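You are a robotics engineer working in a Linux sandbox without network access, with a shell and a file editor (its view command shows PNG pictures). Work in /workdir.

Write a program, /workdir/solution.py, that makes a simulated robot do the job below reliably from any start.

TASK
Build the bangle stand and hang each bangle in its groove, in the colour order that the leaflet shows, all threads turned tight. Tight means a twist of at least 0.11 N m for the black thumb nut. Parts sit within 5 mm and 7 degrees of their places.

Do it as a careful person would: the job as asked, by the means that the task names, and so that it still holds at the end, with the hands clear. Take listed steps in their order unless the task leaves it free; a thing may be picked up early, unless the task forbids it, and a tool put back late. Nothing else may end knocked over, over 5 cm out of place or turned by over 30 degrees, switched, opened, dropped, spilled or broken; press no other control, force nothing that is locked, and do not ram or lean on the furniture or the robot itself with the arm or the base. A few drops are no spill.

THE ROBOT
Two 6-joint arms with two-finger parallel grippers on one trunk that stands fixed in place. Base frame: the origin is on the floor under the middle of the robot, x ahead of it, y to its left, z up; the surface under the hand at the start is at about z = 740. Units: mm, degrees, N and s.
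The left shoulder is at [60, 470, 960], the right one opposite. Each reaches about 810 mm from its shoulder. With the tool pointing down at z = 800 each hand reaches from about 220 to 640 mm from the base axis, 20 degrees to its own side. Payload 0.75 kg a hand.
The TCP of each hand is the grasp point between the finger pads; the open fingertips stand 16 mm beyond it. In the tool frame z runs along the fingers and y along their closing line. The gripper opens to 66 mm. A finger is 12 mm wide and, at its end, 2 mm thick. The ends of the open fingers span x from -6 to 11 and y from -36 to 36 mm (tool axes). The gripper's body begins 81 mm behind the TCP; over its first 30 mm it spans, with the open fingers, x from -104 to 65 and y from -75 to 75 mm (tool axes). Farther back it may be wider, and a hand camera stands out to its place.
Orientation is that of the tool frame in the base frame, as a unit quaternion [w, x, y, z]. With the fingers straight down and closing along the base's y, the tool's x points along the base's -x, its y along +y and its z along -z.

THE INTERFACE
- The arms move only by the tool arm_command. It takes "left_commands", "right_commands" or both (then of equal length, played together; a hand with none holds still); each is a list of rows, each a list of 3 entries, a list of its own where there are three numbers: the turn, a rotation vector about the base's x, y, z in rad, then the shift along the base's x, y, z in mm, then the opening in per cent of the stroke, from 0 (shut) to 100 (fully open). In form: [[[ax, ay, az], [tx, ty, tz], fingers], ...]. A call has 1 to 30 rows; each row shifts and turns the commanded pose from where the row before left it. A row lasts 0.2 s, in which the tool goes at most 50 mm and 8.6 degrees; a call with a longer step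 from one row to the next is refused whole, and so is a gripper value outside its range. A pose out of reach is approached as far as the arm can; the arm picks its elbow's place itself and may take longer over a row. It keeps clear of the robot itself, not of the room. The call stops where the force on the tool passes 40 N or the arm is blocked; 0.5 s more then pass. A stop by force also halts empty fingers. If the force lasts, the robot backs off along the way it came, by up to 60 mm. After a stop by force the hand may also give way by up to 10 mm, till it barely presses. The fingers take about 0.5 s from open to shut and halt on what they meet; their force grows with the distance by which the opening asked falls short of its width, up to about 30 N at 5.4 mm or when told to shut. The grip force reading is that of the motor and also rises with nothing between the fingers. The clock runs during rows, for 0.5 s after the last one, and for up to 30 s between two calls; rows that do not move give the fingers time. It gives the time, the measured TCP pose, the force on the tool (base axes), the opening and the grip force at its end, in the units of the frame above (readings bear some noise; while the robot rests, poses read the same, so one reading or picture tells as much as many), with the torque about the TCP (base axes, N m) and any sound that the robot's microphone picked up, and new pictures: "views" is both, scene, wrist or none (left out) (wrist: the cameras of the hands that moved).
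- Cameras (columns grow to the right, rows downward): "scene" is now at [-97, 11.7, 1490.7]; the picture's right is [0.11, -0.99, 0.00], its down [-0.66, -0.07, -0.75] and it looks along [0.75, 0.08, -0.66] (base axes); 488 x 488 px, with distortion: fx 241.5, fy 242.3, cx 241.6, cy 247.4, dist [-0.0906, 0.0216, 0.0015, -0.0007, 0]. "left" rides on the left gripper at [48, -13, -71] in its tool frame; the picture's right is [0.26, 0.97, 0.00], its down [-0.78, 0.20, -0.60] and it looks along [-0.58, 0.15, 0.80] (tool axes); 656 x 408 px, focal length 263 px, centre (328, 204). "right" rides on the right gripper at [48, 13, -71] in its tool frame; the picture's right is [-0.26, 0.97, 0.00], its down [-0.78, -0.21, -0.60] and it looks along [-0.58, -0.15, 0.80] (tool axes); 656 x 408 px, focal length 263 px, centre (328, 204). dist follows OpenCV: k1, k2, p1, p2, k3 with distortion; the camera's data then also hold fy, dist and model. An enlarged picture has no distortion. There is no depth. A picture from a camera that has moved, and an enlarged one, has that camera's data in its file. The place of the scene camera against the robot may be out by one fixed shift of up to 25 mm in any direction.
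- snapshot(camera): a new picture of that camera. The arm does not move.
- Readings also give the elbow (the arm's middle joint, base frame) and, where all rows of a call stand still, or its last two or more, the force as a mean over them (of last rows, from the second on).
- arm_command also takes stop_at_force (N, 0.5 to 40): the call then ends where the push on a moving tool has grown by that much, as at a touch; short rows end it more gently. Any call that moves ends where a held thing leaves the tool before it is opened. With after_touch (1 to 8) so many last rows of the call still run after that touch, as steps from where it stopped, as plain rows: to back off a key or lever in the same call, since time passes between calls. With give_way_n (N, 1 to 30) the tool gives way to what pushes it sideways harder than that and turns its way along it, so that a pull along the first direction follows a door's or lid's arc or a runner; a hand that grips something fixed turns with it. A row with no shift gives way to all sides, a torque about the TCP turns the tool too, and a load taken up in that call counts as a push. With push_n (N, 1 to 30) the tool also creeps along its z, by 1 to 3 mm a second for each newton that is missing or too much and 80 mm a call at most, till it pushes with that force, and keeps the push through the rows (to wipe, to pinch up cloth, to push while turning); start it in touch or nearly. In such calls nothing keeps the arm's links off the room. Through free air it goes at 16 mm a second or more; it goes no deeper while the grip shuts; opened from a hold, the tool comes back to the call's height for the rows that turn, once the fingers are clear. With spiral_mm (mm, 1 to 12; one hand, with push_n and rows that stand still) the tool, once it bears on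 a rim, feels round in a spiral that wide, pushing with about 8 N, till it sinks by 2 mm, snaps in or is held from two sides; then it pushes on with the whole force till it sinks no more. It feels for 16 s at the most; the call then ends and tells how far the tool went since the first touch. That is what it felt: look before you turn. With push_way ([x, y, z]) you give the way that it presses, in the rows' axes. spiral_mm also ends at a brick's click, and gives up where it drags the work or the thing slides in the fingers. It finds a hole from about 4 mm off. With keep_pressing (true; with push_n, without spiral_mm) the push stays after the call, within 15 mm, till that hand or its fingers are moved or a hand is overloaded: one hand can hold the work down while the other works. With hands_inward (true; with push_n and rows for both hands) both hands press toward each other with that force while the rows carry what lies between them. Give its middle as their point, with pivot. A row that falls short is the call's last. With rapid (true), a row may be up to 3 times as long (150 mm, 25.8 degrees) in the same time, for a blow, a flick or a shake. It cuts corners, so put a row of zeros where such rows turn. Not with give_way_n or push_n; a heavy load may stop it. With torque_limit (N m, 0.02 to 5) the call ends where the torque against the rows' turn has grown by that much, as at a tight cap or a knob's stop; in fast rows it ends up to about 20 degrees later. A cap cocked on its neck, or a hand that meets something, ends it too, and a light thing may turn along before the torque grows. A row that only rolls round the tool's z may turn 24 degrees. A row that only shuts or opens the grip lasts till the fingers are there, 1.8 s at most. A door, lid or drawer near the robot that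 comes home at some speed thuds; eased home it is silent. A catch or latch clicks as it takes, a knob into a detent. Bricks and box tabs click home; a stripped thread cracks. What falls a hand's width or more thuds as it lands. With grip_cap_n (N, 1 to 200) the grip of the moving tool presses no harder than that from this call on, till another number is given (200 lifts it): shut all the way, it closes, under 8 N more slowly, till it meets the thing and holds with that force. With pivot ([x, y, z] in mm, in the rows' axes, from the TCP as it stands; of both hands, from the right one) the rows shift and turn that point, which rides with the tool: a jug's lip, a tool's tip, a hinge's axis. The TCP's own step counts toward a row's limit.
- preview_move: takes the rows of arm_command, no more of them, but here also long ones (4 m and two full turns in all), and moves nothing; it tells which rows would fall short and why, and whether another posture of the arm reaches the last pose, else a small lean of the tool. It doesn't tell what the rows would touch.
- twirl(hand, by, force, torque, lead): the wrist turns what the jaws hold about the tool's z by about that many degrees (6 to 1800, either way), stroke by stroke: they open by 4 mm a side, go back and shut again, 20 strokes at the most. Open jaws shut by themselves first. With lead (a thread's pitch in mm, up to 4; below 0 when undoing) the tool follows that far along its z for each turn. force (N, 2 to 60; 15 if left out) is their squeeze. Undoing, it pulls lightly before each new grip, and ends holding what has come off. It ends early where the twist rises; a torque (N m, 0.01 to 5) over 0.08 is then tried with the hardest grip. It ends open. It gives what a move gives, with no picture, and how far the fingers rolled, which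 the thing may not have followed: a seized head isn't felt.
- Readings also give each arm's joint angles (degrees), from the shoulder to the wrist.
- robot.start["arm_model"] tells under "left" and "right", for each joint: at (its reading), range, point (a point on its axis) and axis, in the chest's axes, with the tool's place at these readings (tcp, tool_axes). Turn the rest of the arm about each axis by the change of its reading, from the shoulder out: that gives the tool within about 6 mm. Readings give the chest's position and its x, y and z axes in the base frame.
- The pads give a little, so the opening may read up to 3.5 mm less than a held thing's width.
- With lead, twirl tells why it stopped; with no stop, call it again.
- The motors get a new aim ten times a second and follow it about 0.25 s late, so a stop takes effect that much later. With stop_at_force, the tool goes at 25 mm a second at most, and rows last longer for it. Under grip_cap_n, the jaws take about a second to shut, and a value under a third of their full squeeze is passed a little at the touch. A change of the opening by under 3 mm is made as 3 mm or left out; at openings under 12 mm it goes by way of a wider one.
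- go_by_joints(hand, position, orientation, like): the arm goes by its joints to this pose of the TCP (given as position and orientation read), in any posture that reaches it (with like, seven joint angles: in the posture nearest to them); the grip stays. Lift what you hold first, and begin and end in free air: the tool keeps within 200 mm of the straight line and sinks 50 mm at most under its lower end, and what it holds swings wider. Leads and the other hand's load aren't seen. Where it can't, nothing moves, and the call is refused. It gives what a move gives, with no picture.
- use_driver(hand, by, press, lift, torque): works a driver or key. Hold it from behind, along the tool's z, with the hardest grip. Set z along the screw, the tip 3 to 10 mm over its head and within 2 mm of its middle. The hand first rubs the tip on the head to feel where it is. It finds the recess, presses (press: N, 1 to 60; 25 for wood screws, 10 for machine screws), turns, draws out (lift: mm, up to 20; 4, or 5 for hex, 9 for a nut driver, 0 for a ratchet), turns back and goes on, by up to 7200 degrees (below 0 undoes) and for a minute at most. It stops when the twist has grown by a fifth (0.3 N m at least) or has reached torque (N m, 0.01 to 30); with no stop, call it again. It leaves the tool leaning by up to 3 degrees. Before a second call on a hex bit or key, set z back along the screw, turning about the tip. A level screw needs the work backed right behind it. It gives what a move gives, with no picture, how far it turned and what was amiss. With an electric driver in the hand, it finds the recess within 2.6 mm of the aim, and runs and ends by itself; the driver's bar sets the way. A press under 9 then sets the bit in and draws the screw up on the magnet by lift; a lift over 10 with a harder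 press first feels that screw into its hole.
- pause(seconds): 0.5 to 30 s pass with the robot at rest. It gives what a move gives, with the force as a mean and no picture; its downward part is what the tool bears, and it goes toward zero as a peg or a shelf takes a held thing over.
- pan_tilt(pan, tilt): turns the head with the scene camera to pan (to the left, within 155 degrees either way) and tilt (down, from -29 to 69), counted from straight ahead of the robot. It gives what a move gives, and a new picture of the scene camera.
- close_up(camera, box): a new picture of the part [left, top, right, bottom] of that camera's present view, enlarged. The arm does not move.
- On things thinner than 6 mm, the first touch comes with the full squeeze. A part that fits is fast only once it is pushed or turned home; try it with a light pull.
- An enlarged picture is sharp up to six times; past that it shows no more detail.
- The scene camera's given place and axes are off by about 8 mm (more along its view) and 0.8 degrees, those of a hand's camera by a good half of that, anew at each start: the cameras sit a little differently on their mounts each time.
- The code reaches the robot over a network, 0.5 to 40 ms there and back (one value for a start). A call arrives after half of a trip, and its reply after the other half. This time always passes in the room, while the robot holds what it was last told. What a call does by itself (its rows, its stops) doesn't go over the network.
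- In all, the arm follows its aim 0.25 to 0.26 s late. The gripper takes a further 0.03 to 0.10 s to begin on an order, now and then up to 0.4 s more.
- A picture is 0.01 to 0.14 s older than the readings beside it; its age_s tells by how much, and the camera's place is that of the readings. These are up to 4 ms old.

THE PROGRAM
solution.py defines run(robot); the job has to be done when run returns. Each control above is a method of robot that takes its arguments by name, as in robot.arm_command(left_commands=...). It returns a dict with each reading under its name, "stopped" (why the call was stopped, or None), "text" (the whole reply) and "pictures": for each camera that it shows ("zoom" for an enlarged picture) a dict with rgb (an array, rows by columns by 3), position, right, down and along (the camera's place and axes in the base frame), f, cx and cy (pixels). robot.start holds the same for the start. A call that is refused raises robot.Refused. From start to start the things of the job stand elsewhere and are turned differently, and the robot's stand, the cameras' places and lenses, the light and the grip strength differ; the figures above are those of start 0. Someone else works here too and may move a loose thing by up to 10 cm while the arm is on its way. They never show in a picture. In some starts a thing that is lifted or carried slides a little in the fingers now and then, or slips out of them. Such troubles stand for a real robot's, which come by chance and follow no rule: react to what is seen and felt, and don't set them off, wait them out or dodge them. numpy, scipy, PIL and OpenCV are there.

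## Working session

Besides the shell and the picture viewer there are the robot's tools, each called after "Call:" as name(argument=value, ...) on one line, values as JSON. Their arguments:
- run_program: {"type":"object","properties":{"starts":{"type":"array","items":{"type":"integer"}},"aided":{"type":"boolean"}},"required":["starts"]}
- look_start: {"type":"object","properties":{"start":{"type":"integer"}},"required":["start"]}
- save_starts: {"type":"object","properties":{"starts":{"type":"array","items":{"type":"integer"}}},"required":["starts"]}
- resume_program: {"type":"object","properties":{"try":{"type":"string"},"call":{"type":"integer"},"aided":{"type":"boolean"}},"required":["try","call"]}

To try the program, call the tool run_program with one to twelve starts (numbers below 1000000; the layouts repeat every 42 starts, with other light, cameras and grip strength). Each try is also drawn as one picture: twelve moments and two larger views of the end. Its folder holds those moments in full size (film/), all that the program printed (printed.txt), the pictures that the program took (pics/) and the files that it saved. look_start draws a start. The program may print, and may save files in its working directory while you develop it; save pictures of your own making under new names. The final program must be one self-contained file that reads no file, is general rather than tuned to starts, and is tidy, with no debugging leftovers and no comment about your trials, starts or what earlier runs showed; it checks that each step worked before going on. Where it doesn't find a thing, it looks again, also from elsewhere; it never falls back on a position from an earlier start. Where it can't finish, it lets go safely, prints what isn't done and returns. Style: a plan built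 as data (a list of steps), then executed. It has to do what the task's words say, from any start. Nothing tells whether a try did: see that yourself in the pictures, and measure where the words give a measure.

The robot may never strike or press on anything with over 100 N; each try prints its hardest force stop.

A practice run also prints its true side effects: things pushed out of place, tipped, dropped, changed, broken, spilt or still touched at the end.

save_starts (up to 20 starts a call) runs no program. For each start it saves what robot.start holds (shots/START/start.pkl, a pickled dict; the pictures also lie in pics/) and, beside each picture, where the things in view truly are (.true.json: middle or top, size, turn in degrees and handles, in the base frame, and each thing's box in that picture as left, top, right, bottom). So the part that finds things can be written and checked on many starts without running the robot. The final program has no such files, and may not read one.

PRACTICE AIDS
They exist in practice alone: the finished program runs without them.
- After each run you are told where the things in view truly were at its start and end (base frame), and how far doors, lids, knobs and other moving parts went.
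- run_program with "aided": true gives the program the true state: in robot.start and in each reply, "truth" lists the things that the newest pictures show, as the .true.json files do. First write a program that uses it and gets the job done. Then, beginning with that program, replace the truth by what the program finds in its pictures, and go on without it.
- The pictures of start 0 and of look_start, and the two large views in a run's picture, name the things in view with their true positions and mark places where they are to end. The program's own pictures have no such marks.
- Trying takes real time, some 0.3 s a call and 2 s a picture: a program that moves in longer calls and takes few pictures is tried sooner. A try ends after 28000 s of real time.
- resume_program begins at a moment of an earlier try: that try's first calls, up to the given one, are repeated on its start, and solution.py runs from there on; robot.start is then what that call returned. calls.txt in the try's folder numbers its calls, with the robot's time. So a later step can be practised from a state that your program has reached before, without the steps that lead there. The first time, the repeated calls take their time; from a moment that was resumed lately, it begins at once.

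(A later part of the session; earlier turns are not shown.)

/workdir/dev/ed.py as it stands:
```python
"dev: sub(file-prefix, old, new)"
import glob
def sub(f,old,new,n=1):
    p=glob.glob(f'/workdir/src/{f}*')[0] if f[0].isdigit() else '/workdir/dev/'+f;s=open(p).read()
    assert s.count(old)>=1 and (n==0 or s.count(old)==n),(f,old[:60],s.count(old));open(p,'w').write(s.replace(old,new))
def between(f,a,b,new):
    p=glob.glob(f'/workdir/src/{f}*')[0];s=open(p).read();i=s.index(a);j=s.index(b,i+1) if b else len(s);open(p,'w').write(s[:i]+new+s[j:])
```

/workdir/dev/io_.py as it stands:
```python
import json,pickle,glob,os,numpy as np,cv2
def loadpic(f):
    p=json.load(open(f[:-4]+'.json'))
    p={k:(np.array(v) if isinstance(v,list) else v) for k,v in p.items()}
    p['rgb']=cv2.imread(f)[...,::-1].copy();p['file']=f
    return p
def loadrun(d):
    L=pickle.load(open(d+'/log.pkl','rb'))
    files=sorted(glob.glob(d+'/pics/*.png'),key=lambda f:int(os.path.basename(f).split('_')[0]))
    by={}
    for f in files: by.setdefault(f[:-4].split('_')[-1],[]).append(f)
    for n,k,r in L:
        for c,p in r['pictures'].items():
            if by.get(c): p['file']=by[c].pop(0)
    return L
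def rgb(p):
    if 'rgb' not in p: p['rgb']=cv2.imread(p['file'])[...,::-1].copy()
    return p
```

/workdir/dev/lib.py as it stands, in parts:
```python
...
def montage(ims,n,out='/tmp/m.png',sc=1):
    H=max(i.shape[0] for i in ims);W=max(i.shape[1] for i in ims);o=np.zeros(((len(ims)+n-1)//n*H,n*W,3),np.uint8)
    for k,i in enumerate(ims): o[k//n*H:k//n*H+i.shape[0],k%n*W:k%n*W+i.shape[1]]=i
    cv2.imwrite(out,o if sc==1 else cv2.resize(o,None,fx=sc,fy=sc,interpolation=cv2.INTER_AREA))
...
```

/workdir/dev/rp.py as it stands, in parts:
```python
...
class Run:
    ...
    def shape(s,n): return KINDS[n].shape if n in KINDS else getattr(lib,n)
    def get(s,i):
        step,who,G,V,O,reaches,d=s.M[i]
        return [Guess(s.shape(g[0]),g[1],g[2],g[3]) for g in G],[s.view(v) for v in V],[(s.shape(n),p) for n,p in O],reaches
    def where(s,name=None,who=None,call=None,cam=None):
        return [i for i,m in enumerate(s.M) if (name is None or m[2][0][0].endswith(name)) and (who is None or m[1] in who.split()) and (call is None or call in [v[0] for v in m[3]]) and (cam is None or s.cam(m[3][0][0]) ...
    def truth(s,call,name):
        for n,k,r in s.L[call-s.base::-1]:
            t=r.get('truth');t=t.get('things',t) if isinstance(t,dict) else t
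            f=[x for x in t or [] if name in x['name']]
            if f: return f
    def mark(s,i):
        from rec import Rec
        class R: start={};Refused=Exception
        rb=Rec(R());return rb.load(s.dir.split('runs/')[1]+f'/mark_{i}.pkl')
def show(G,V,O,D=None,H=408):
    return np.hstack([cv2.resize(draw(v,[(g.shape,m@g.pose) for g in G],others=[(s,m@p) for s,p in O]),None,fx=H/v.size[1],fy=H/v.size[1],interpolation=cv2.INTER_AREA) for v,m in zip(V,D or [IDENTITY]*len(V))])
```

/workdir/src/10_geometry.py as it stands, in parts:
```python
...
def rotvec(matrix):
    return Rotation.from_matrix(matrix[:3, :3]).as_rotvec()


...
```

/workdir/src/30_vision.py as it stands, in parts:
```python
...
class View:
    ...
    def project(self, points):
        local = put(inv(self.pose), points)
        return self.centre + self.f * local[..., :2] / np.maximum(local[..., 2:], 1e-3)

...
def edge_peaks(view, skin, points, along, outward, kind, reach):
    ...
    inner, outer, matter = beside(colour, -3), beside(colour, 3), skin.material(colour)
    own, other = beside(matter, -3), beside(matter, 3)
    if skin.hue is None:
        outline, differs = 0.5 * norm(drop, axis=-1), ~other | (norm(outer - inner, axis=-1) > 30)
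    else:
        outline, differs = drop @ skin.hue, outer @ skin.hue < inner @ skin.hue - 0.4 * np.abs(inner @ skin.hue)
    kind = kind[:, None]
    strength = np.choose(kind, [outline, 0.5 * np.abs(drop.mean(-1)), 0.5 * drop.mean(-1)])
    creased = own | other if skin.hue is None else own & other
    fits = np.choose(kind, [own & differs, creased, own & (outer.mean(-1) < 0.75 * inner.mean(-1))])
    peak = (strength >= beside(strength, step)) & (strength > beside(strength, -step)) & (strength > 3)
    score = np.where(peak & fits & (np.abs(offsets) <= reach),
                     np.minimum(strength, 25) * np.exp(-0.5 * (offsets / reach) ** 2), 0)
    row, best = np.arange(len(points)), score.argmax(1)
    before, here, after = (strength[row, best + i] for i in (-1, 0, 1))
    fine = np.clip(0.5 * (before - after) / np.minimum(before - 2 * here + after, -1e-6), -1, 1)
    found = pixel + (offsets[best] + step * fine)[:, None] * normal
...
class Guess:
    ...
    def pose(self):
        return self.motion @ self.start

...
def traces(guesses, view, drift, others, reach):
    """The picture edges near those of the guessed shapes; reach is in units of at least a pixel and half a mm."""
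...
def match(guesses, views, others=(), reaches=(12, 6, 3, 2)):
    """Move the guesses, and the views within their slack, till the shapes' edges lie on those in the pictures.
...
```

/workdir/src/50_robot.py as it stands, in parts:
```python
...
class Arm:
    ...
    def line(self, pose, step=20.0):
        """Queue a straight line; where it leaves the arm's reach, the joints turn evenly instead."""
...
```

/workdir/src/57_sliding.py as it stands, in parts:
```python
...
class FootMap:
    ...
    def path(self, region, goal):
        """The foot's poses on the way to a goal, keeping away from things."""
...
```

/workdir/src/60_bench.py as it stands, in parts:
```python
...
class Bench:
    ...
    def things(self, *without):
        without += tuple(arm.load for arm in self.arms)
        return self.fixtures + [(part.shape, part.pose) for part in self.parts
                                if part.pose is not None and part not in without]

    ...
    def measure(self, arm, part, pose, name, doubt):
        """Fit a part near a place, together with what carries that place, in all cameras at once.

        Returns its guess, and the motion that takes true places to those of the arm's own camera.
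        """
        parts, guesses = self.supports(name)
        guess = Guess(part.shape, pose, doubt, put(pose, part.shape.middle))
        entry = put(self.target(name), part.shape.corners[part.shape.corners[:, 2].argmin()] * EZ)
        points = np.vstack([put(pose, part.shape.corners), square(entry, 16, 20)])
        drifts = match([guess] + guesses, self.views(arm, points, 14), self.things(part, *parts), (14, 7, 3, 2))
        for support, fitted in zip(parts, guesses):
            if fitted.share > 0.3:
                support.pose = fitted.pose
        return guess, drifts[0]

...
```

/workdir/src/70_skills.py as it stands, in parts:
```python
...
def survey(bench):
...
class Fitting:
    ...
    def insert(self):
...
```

View /tmp/c.png

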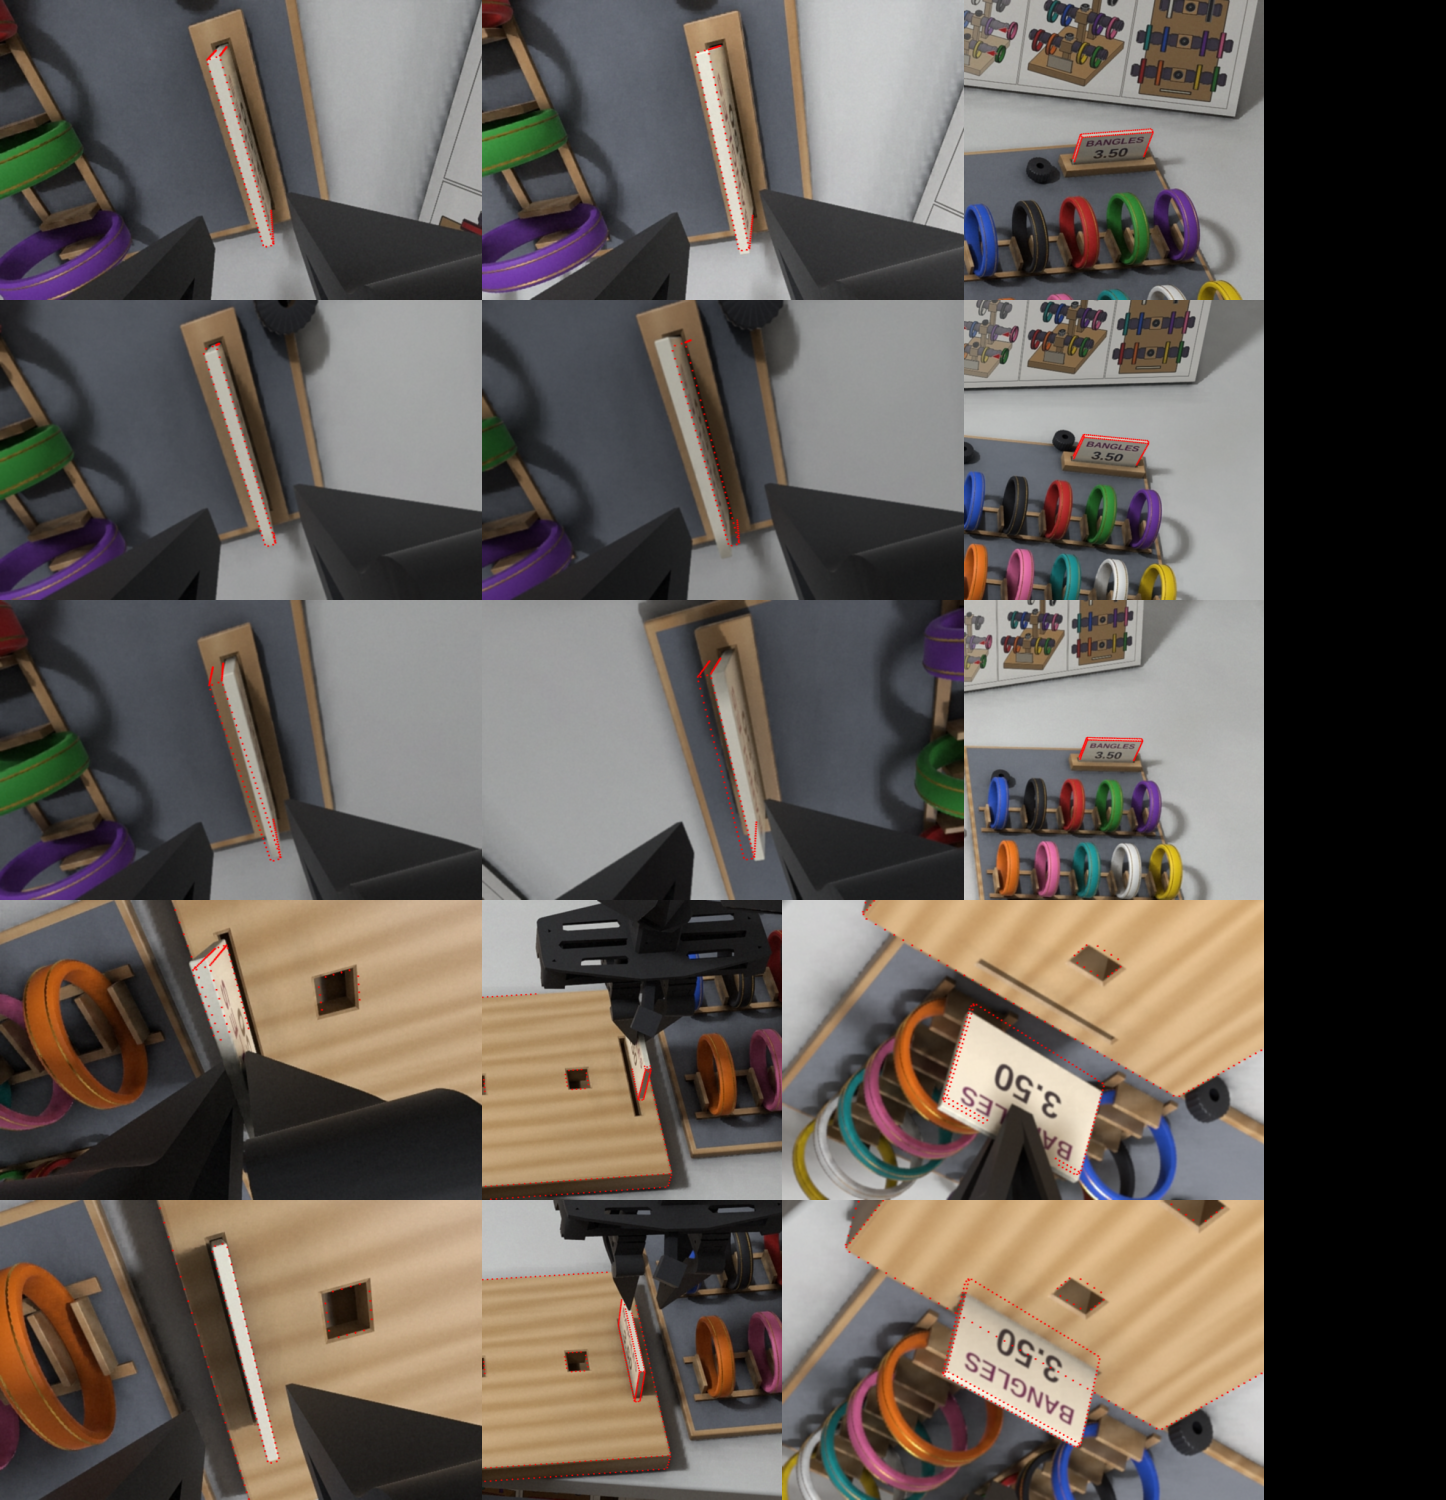

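```bash
cd /workdir/dev; cat >> rp.py <<'EOF'
def found(G,v,O,reach,D=IDENTITY,sc=1,only=None):
    im=cv2.resize(np.clip(v.image,0,255).astype(np.uint8)[...,::-1],None,fx=sc,fy=sc,interpolation=cv2.INTER_CUBIC)
    for n,p,k,f,nn,o in traces(G,v,D,O,reach):
        if only is not None and n!=only: continue
        for a,b,kk in zip(v.project(put(D@G[n].pose,p)),f,k):
            a,b=(tuple(np.round(((x+.5)*sc-.5)*8).astype(int)) for x in (a,b));c=[(0,0,255),(255,0,0),(0,255,0)][kk];cv2.line(im,a,b,c,1,cv2.LINE_AA,3);cv2.circle(im,b,10,c,-1,cv2.LINE_AA,3)
    return im
EOF
cat > /tmp/t1.py <<'EOF'
import sys;sys.path.insert(0,'/workdir/dev')
from rp import *
R=Run('028_start84');i=R.where('sign','measure')[0]
G,V,O,re=R.get(i);ims=[found(G,v,O,14) for v in V[::2]];D=match(G,V,O,re[:1]);ims+=[found(G,v,O,7,d) for v,d in zip(V[::2],D[::2])]
montage(ims,2,'/tmp/a.png')
EOF
python /tmp/t1.py
```

```text
(no output)
```

View /tmp/a.png

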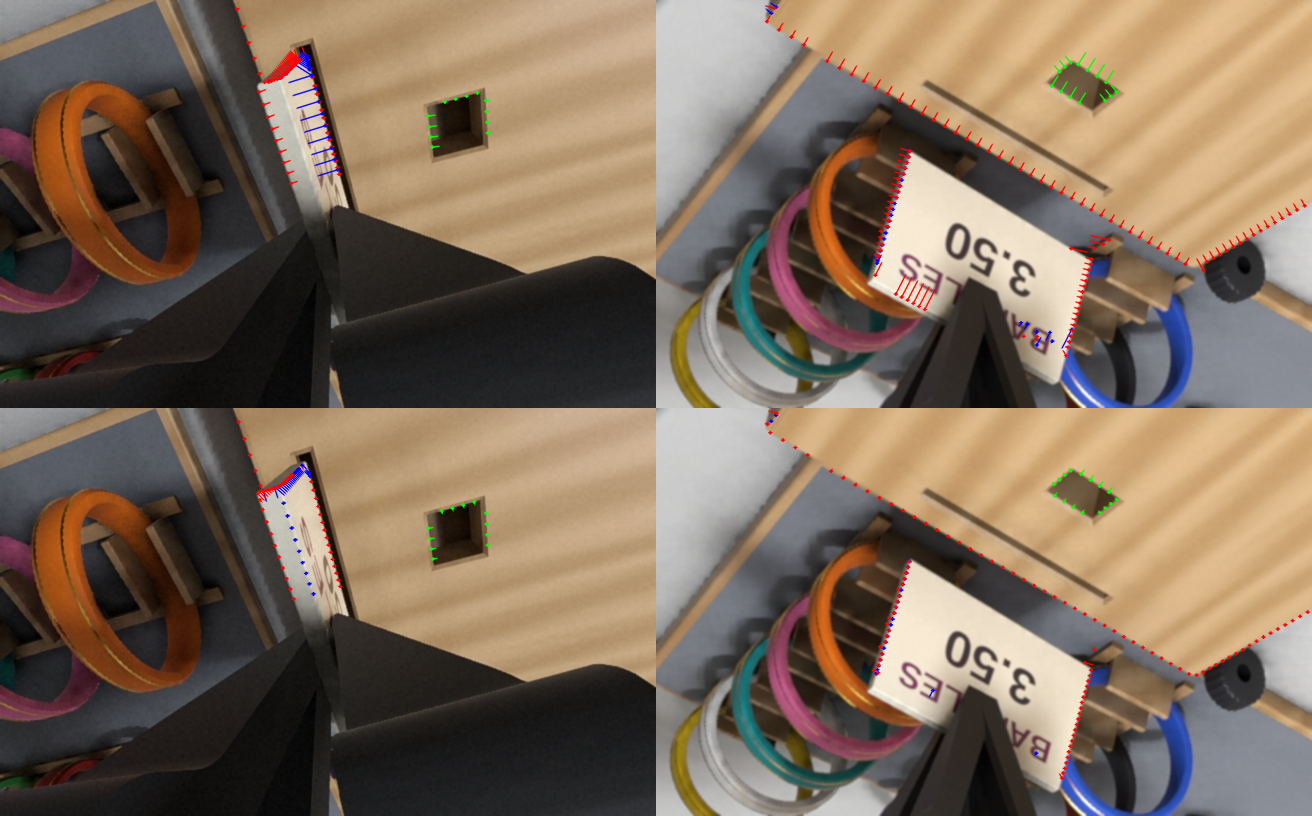

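```bash
cd /workdir/dev; python - <<'EOF'
from ed import *
sub('30','creased = own | other if skin.hue is None else own & other','creased = (own | other) & (np.abs(offsets) < 3) if skin.hue is None else own & other')
sub('60','self.things(part, *parts), (14, 7, 3, 2))','self.things(part, *parts), (16, 16, 8, 4, 2))')
EOF
cat > /tmp/t1.py <<'EOF'
import sys;sys.path.insert(0,'/workdir/dev')
from rp import *
ims=[]
for n in ('028_start84','028_start46','028_start51'):
    R=Run(n);b=R.mark(2)
    for i in [i for i in R.where('sign',cam='right') if R.M[i][5]==(14,8,4,2)][:3]+R.where('sign',cam='scene')[:1]:
        G,V,O,re=R.get(i);O+=b.fixtures;match(G,V,O,(16,12,6,3,2));print(n,i,V[0].call,round(G[0].share,2),G[0].count,G[0].start[:3,3],G[0].pose[:3,3],deg(rotvec(G[0].motion)))
R=Run('028_start84');prev=None
for i in R.where('sign','measure'):
    G,V,O,re=R.get(i);old=R.M[i][2][0][4]
    if prev is not None: G[0].start=G[0].start@prev
    D=match(G,V,O,(16,16,8,4,2));prev=inv(old)@G[0].pose;ims.append(show(G,V,O,D,H=300));rel=inv(G[1].pose@PLACES['sign'].offset)@G[0].pose;t=R.truth(V[0].call,'sign')[0];print(G[0].share,rel[:3,3],deg(rotvec(rel)),t['centre'],t['yaw'],t['tilt'])
EOF
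python /tmp/t1.py
```

```text
028_start84 120 138 0.99 114 [ 536.4  -274.    750.11] [ 535.96 -274.86  747.54] [ 0.18 -0.19 -0.11]
028_start84 135 152 0.89 102 [ 533.42 -273.28  746.2 ] [ 536.17 -273.1   745.97] [-1.3  -4.3  -3.47]
028_start84 150 166 0.93 97 [ 533.65 -273.17  745.99] [ 536.5  -274.46  746.43] [-2.46 -4.47 -3.2 ]
028_start84 15 10 0.97 118 [ 536.44 -273.28  750.  ] [ 536.25 -273.99  750.06] [ 0.01  0.17 -0.01]
028_start46 150 180 0.96 83 [ 575.21 -268.85  750.1 ] [ 574.91 -269.19  750.15] [-1.18 -0.33  0.25]
028_start46 164 194 0.97 68 [ 574.08 -268.29  746.64] [ 574.22 -267.7   747.09] [-0.51  0.11 -2.54]
028_start46 179 208 0.48 29 [ 582.87 -272.04  738.44] [ 578.71 -270.3   738.11] [-0.48 -1.79 -1.82]
028_start46 15 10 0.91 115 [ 575.14 -268.76  750.  ] [ 574.8  -268.82  749.93] [0.2  0.37 0.5 ]
028_start51 265 148 0.98 106 [ 573.45 -364.59  749.29] [ 574.6  -368.82  747.13] [-0.2   1.51 -0.63]
028_start51 278 162 0.87 87 [ 580.59 -368.97  745.23] [ 576.48 -365.75  746.53] [-0.11 -1.06 -1.86]
028_start51 291 176 0.95 102 [ 580.53 -369.18  745.14] [ 575.86 -367.01  746.06] [-1.7   0.12 -1.93]
028_start51 15 10 0.83 106 [ 575.15 -365.89  750.  ] [ 575.28 -366.09  750.04] [0.41 0.29 0.59]
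0.8044692737430168 [ 0.    0.04 34.46] [-2.09 -0.51 -1.11] [322.0, -92.0, 811.0] 8.0 3
0.7959183673469388 [ 1.02 -0.32 18.55] [ 1.21 -4.4  -1.7 ] [323.0, -93.0, 795.0] 7.0 4
0.7537688442211056 [ 2.56  1.2  10.63] [ 0.58 -4.9   1.75] [323.0, -93.0, 786.0] 10.0 5
0.6231884057971014 [-0.88  0.06  4.84] [-0.51  2.66  0.27] [324.0, -94.0, 777.0] 8.0 2
```

```bash
cd /workdir/runs; python - <<'EOF'
import cv2,numpy as np
ims=[]
for n in (84,46,51,48):
    i=cv2.imread(f'028_start{n}/survey.jpg');h=i.shape[0];ims.append(i[int(h*.30):int(h*.68)])
cv2.imwrite('/tmp/a.png',np.vstack(ims))
EOF
for n in 46 51; do sed -n '/== 2/,/== 3/p' 028_start$n/printed.txt | cut -c1-110 | awk '/identify/{printf "%s ", $NF; next}{print}'; done; sed -n '/== 2/,/== 3/p' 028_start48/printed.txt | cut -c1-110 | awk '/identify/{printf "%s ", $NF; next}{print}'
```

```text
== 2 find the parts (call 4, sim 5, real 7, cpu 1)
1.41     12 find long roll [472.0, 398.0, 748.0] ([356.5, 406.9, 763.9], [-0.0, 0.0, 1.0])
1.18 1.11 1.16 0.52 0.28     18 find long roll [472.0, 398.0, 748.0] ([598.4, 497.3, 755.4], [-0.0, 0.0, 1.0])
1.52     20 find short roll [472.0, 398.0, 748.0] ([460.5, 340.1, 763.4], [-1.0, -0.0, 0.0])
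1.65     22 find nut [471.6, -209.4, 748.0] ([601.1, -227.3, 757.3], [-0.0, -0.0, 1.0])
1.29 1.31 1.34 1.33 1.02     28 find nut [471.6, -209.4, 748.0] ([564.7, -118.0, 757.3], [-0.0, -0.0, 1.0])
1.28 1.32 0.94 0.56 0.0     34 find nut [471.6, -209.4, 748.0] ([492.5, -83.3, 749.2], [-0.0, -0.0, 1.0])
== 3 calibrate the left arm (call 35, sim 5, real 58, cpu 10)
== 2 find the parts (call 4, sim 5, real 8, cpu 1)
1.56     12 find long roll [496.0, 314.0, 748.0] ([464.4, 321.9, 762.8], [-0.0, 0.0, 1.0])
1.46     14 find long roll [496.0, 314.0, 748.0] ([403.3, 333.6, 762.4], [-0.0, 0.0, 1.0])
1.47     16 find short roll [496.0, 314.0, 748.0] ([498.7, 224.5, 762.2], [-0.0, 0.1, 1.0])
1.56     18 find nut [475.9, -299.5, 748.0] ([473.0, -163.7, 749.3], [-0.0, -0.0, 1.0])
1.39 1.35 0.91 0.61 0.78     24 find nut [475.9, -299.5, 748.0] ([595.7, -182.2, 748.9], [-0.0, -0.0, 1.0])
0.91 0.79 0.61 0.81 0.86     30 find nut [475.9, -299.5, 748.0] False
== 3 calibrate the left arm (call 31, sim 5, real 48, cpu 9)
== 2 find the parts (call 4, sim 5, real 8, cpu 1)
1.61     12 find long roll [594.5, 288.0, 748.0] ([562.8, 288.8, 763.8], [0.0, -0.0, 1.0])
1.35 1.09 1.02 0.46 0.0     18 find long roll [594.5, 288.0, 748.0] ([494.0, 213.5, 762.1], [0.0, -0.0, 1.0])
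1.56     20 find short roll [594.5, 288.0, 748.0] ([640.2, 246.7, 764.3], [0.0, 0.0, 1.0])
1.74     22 find nut [612.0, -297.5, 748.0] ([757.1, -309.3, 749.1], [-0.0, -0.0, 1.0])
1.49     24 find nut [612.0, -297.5, 748.0] ([504.9, -423.5, 750.7], [0.0, 1.0, 0.0])
1.35 1.34 0.88 0.98 0.99     30 find nut [612.0, -297.5, 748.0] ([544.1, -173.3, 748.9], [-0.0, -0.0, 1.0])
== 3 calibrate the left arm (call 31, sim 5, real 56, cpu 9)
```

View /tmp/a.png

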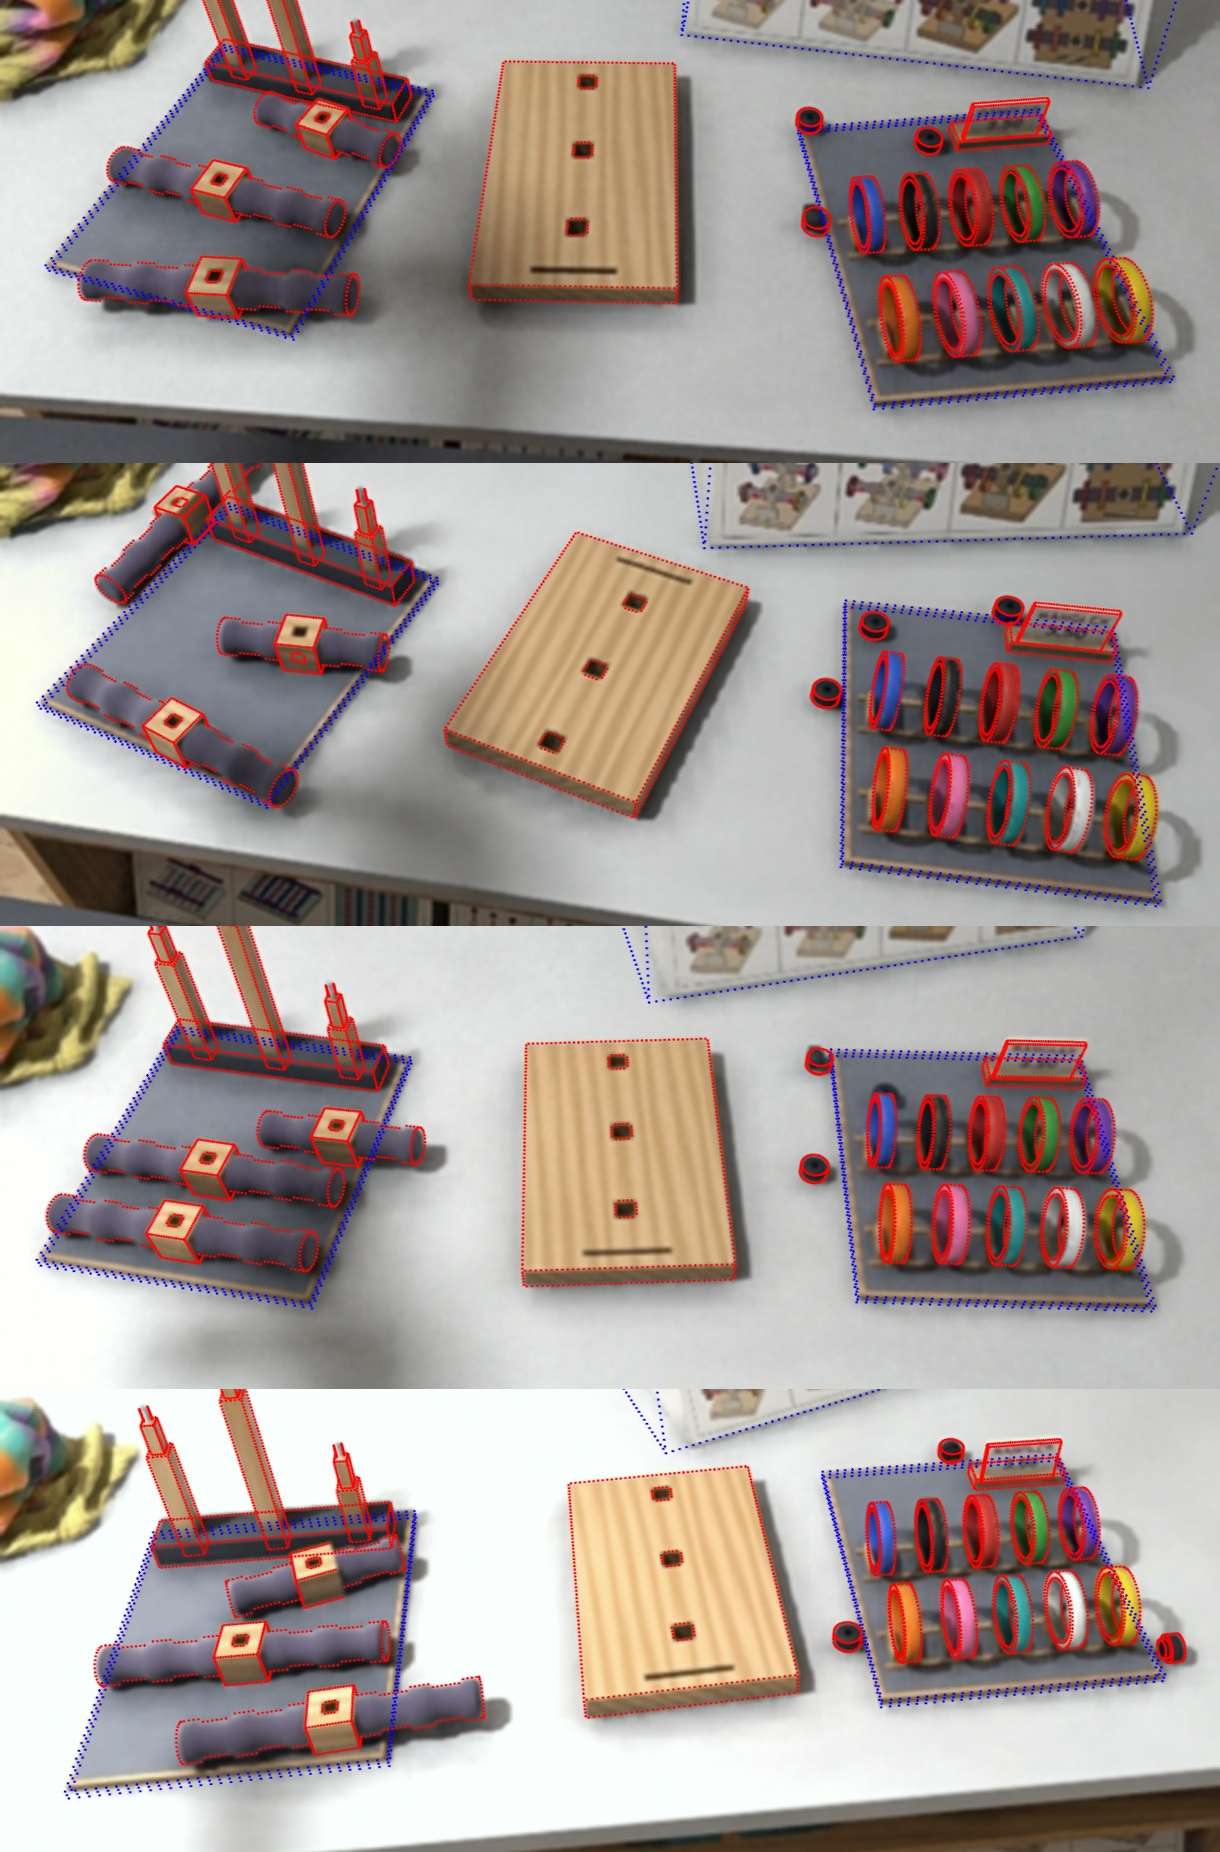

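```bash
cd /workdir/runs; sed -n '/== 5/,/== 6/p' 028_start51/printed.txt | cut -c1-150 | awk '/identify/{printf "%s ", $NF; next}{print}';  sed -n '/== 5/,/== 6/p' 028_start46/printed.txt | cut -c1-150 | grep -v settle; grep -c . 028_start51/calls.txt
```

```text
== 5 set the foot where both arms reach it (call 83, sim 65, real 129, cpu 12)
0.65 0.0 1.06 0.75 0.0     90 find nut [475.9, -299.5, 748.0] False
0.75 0.0 0.75 0.72 0.8     96 find nut [396.0, -390.0, 740.0] False
1.0 1.05 0.52 1.14 0.0    102 find nut [396.0, -130.0, 740.0] False
0.0 0.57 0.0 0.77 0.66    108 find nut [646.0, -390.0, 740.0] False
1.09 1.1 1.19 1.16 0.0    114 find nut [646.0, -130.0, 740.0] ([595.1, -181.7, 749.0], [-0.0, -0.0, 1.0])
   115 slide right [-96.1, -5.1, 8.7] to [356.9, -47.0] 84.3 13
   116 travel right [391.4, -26.8, 816.2] tilt 15 q [49, 47, 65, 12, 57, 136] off [1.1, 0.3, 3.3]
   123 settle [1.5, 0.1, 1.2] -> [0.5, 0.6, 0.7] 0.7 n 3 
   124 grip 46.7
   126 foot [471.1, -30.1] 15.6 0.99 vs expected [0.9, 0.5]
   128 foot [452.1, -33.7] 29.3 0.99 vs expected [3.3, 1.9]
   130 foot [432.3, -27.4] 43.8 0.99 vs expected [6.2, 4.2]
   132 foot [405.8, -20.6] 60.8 1.0 vs expected [7.5, 4.9]
   134 foot [381.4, -26.0] 77.3 1.0 vs expected [7.7, 5.0]
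   136 foot [364.7, -35.4] 84.7 1.0 vs expected [8.1, 4.9]
   138 foot [352.7, -44.7] 85.9 1.0 vs expected [7.3, 4.4]
   140 foot [351.8, -45.2] 85.8 1.0 vs expected [6.0, 3.5]
== 6 put the sign in its place (call 143, sim 96, real 229, cpu 23)
== 5 set the foot where both arms reach it (call 81, sim 61, real 133, cpu 13)
    82 slide left [112.1, -2.7, 9.0] to [339.6, 37.1] 97.2 15
    83 travel left [382.2, 129.2, 818.0] tilt 0 q [46, 36, 82, 3, 63, 125] off [1.4, -0.3, 6.1]
    92 grip 16.6
    94 foot [482.7, 94.1] 159.4 1.0 vs expected [14.7, 7.9]
    96 foot [459.3, 87.8] 151.3 0.99 vs expected [16.1, 8.4]
   100 foot [427.7, 78.7] 137.8 0.99 vs expected [22.1, 11.9]
   104 foot [410.9, 73.1] 123.0 0.99 vs expected [28.0, 15.1]
   108 foot [392.1, 61.1] 105.5 0.96 vs expected [29.1, 15.6]
   112 foot [377.5, 54.7] 97.8 0.98 vs expected [28.8, 15.3]
   115 slide right [-96.1, -2.7, 9.0] to [357.5, 34.7] 97.8 2
   116 travel left [290.0, 440.0, 1060.0] tilt 0 q [10, -21, 111, 3, 92, 15] off [-1.5, -2.6, 2.0]
   117 travel right [393.2, -40.1, 818.0] tilt 0 q [50, 46, 65, 0, 68, 40] off [0.0, -0.6, 2.8]
   118 foot [376.8, 55.2] 97.9 0.84 vs expected [0.9, 0.2]
   124 grip 46.6
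   126 foot [363.4, 38.4] 96.4 0.96 vs expected [2.8, 0.6]
   128 foot [360.7, 34.8] 96.8 1.0 vs expected [2.8, 0.9]
   131 slide right [-96.1, -2.7, 9.0] to [340.7, 34.8] 96.8 2
   132 travel right [374.8, -60.3, 818.0] tilt 0 q [50, 41, 75, 0, 64, 40] off [2.9, 0.1, 4.3]
   138 grip 46.6
   140 foot [354.3, 31.8] 94.9 0.87 vs expected [1.0, 0.5]
   142 foot [349.4, 31.0] 94.9 0.9 vs expected [2.3, 1.0]
   145 slide right [-96.1, -2.7, 9.0] to [329.4, 31.0] 94.9 2
   146 travel right [360.4, -64.5, 818.0] tilt 0 q [51, 38, 79, 0, 62, 43] off [3.1, 0.8, 2.2]
   152 grip 46.6
   154 foot [342.4, 27.1] 93.2 0.89 vs expected [1.1, 0.4]
   156 foot [338.1, 26.7] 93.3 0.87 vs expected [2.1, 0.9]
   159 foot [337.5, 26.6] 93.2 0.83 vs expected [0.6, 0.2]
   159 slide right [-96.1, -2.7, 9.0] to [357.5, 36.6] 100.7 2
   160 travel right [345.5, -69.2, 818.0] tilt 0 q [52, 36, 83, 0, 60, 45] off [2.2, 0.1, 1.9]
   168 grip 46.6
   170 foot [352.9, 36.6] 100.7 0.93 vs expected [0.9, 0.2]
   172 foot [355.0, 38.1] 101.5 0.93 vs expected [0.7, 0.0]
== 6 put the sign in its place (call 175, sim 136, real 301, cpu 24)
176
```

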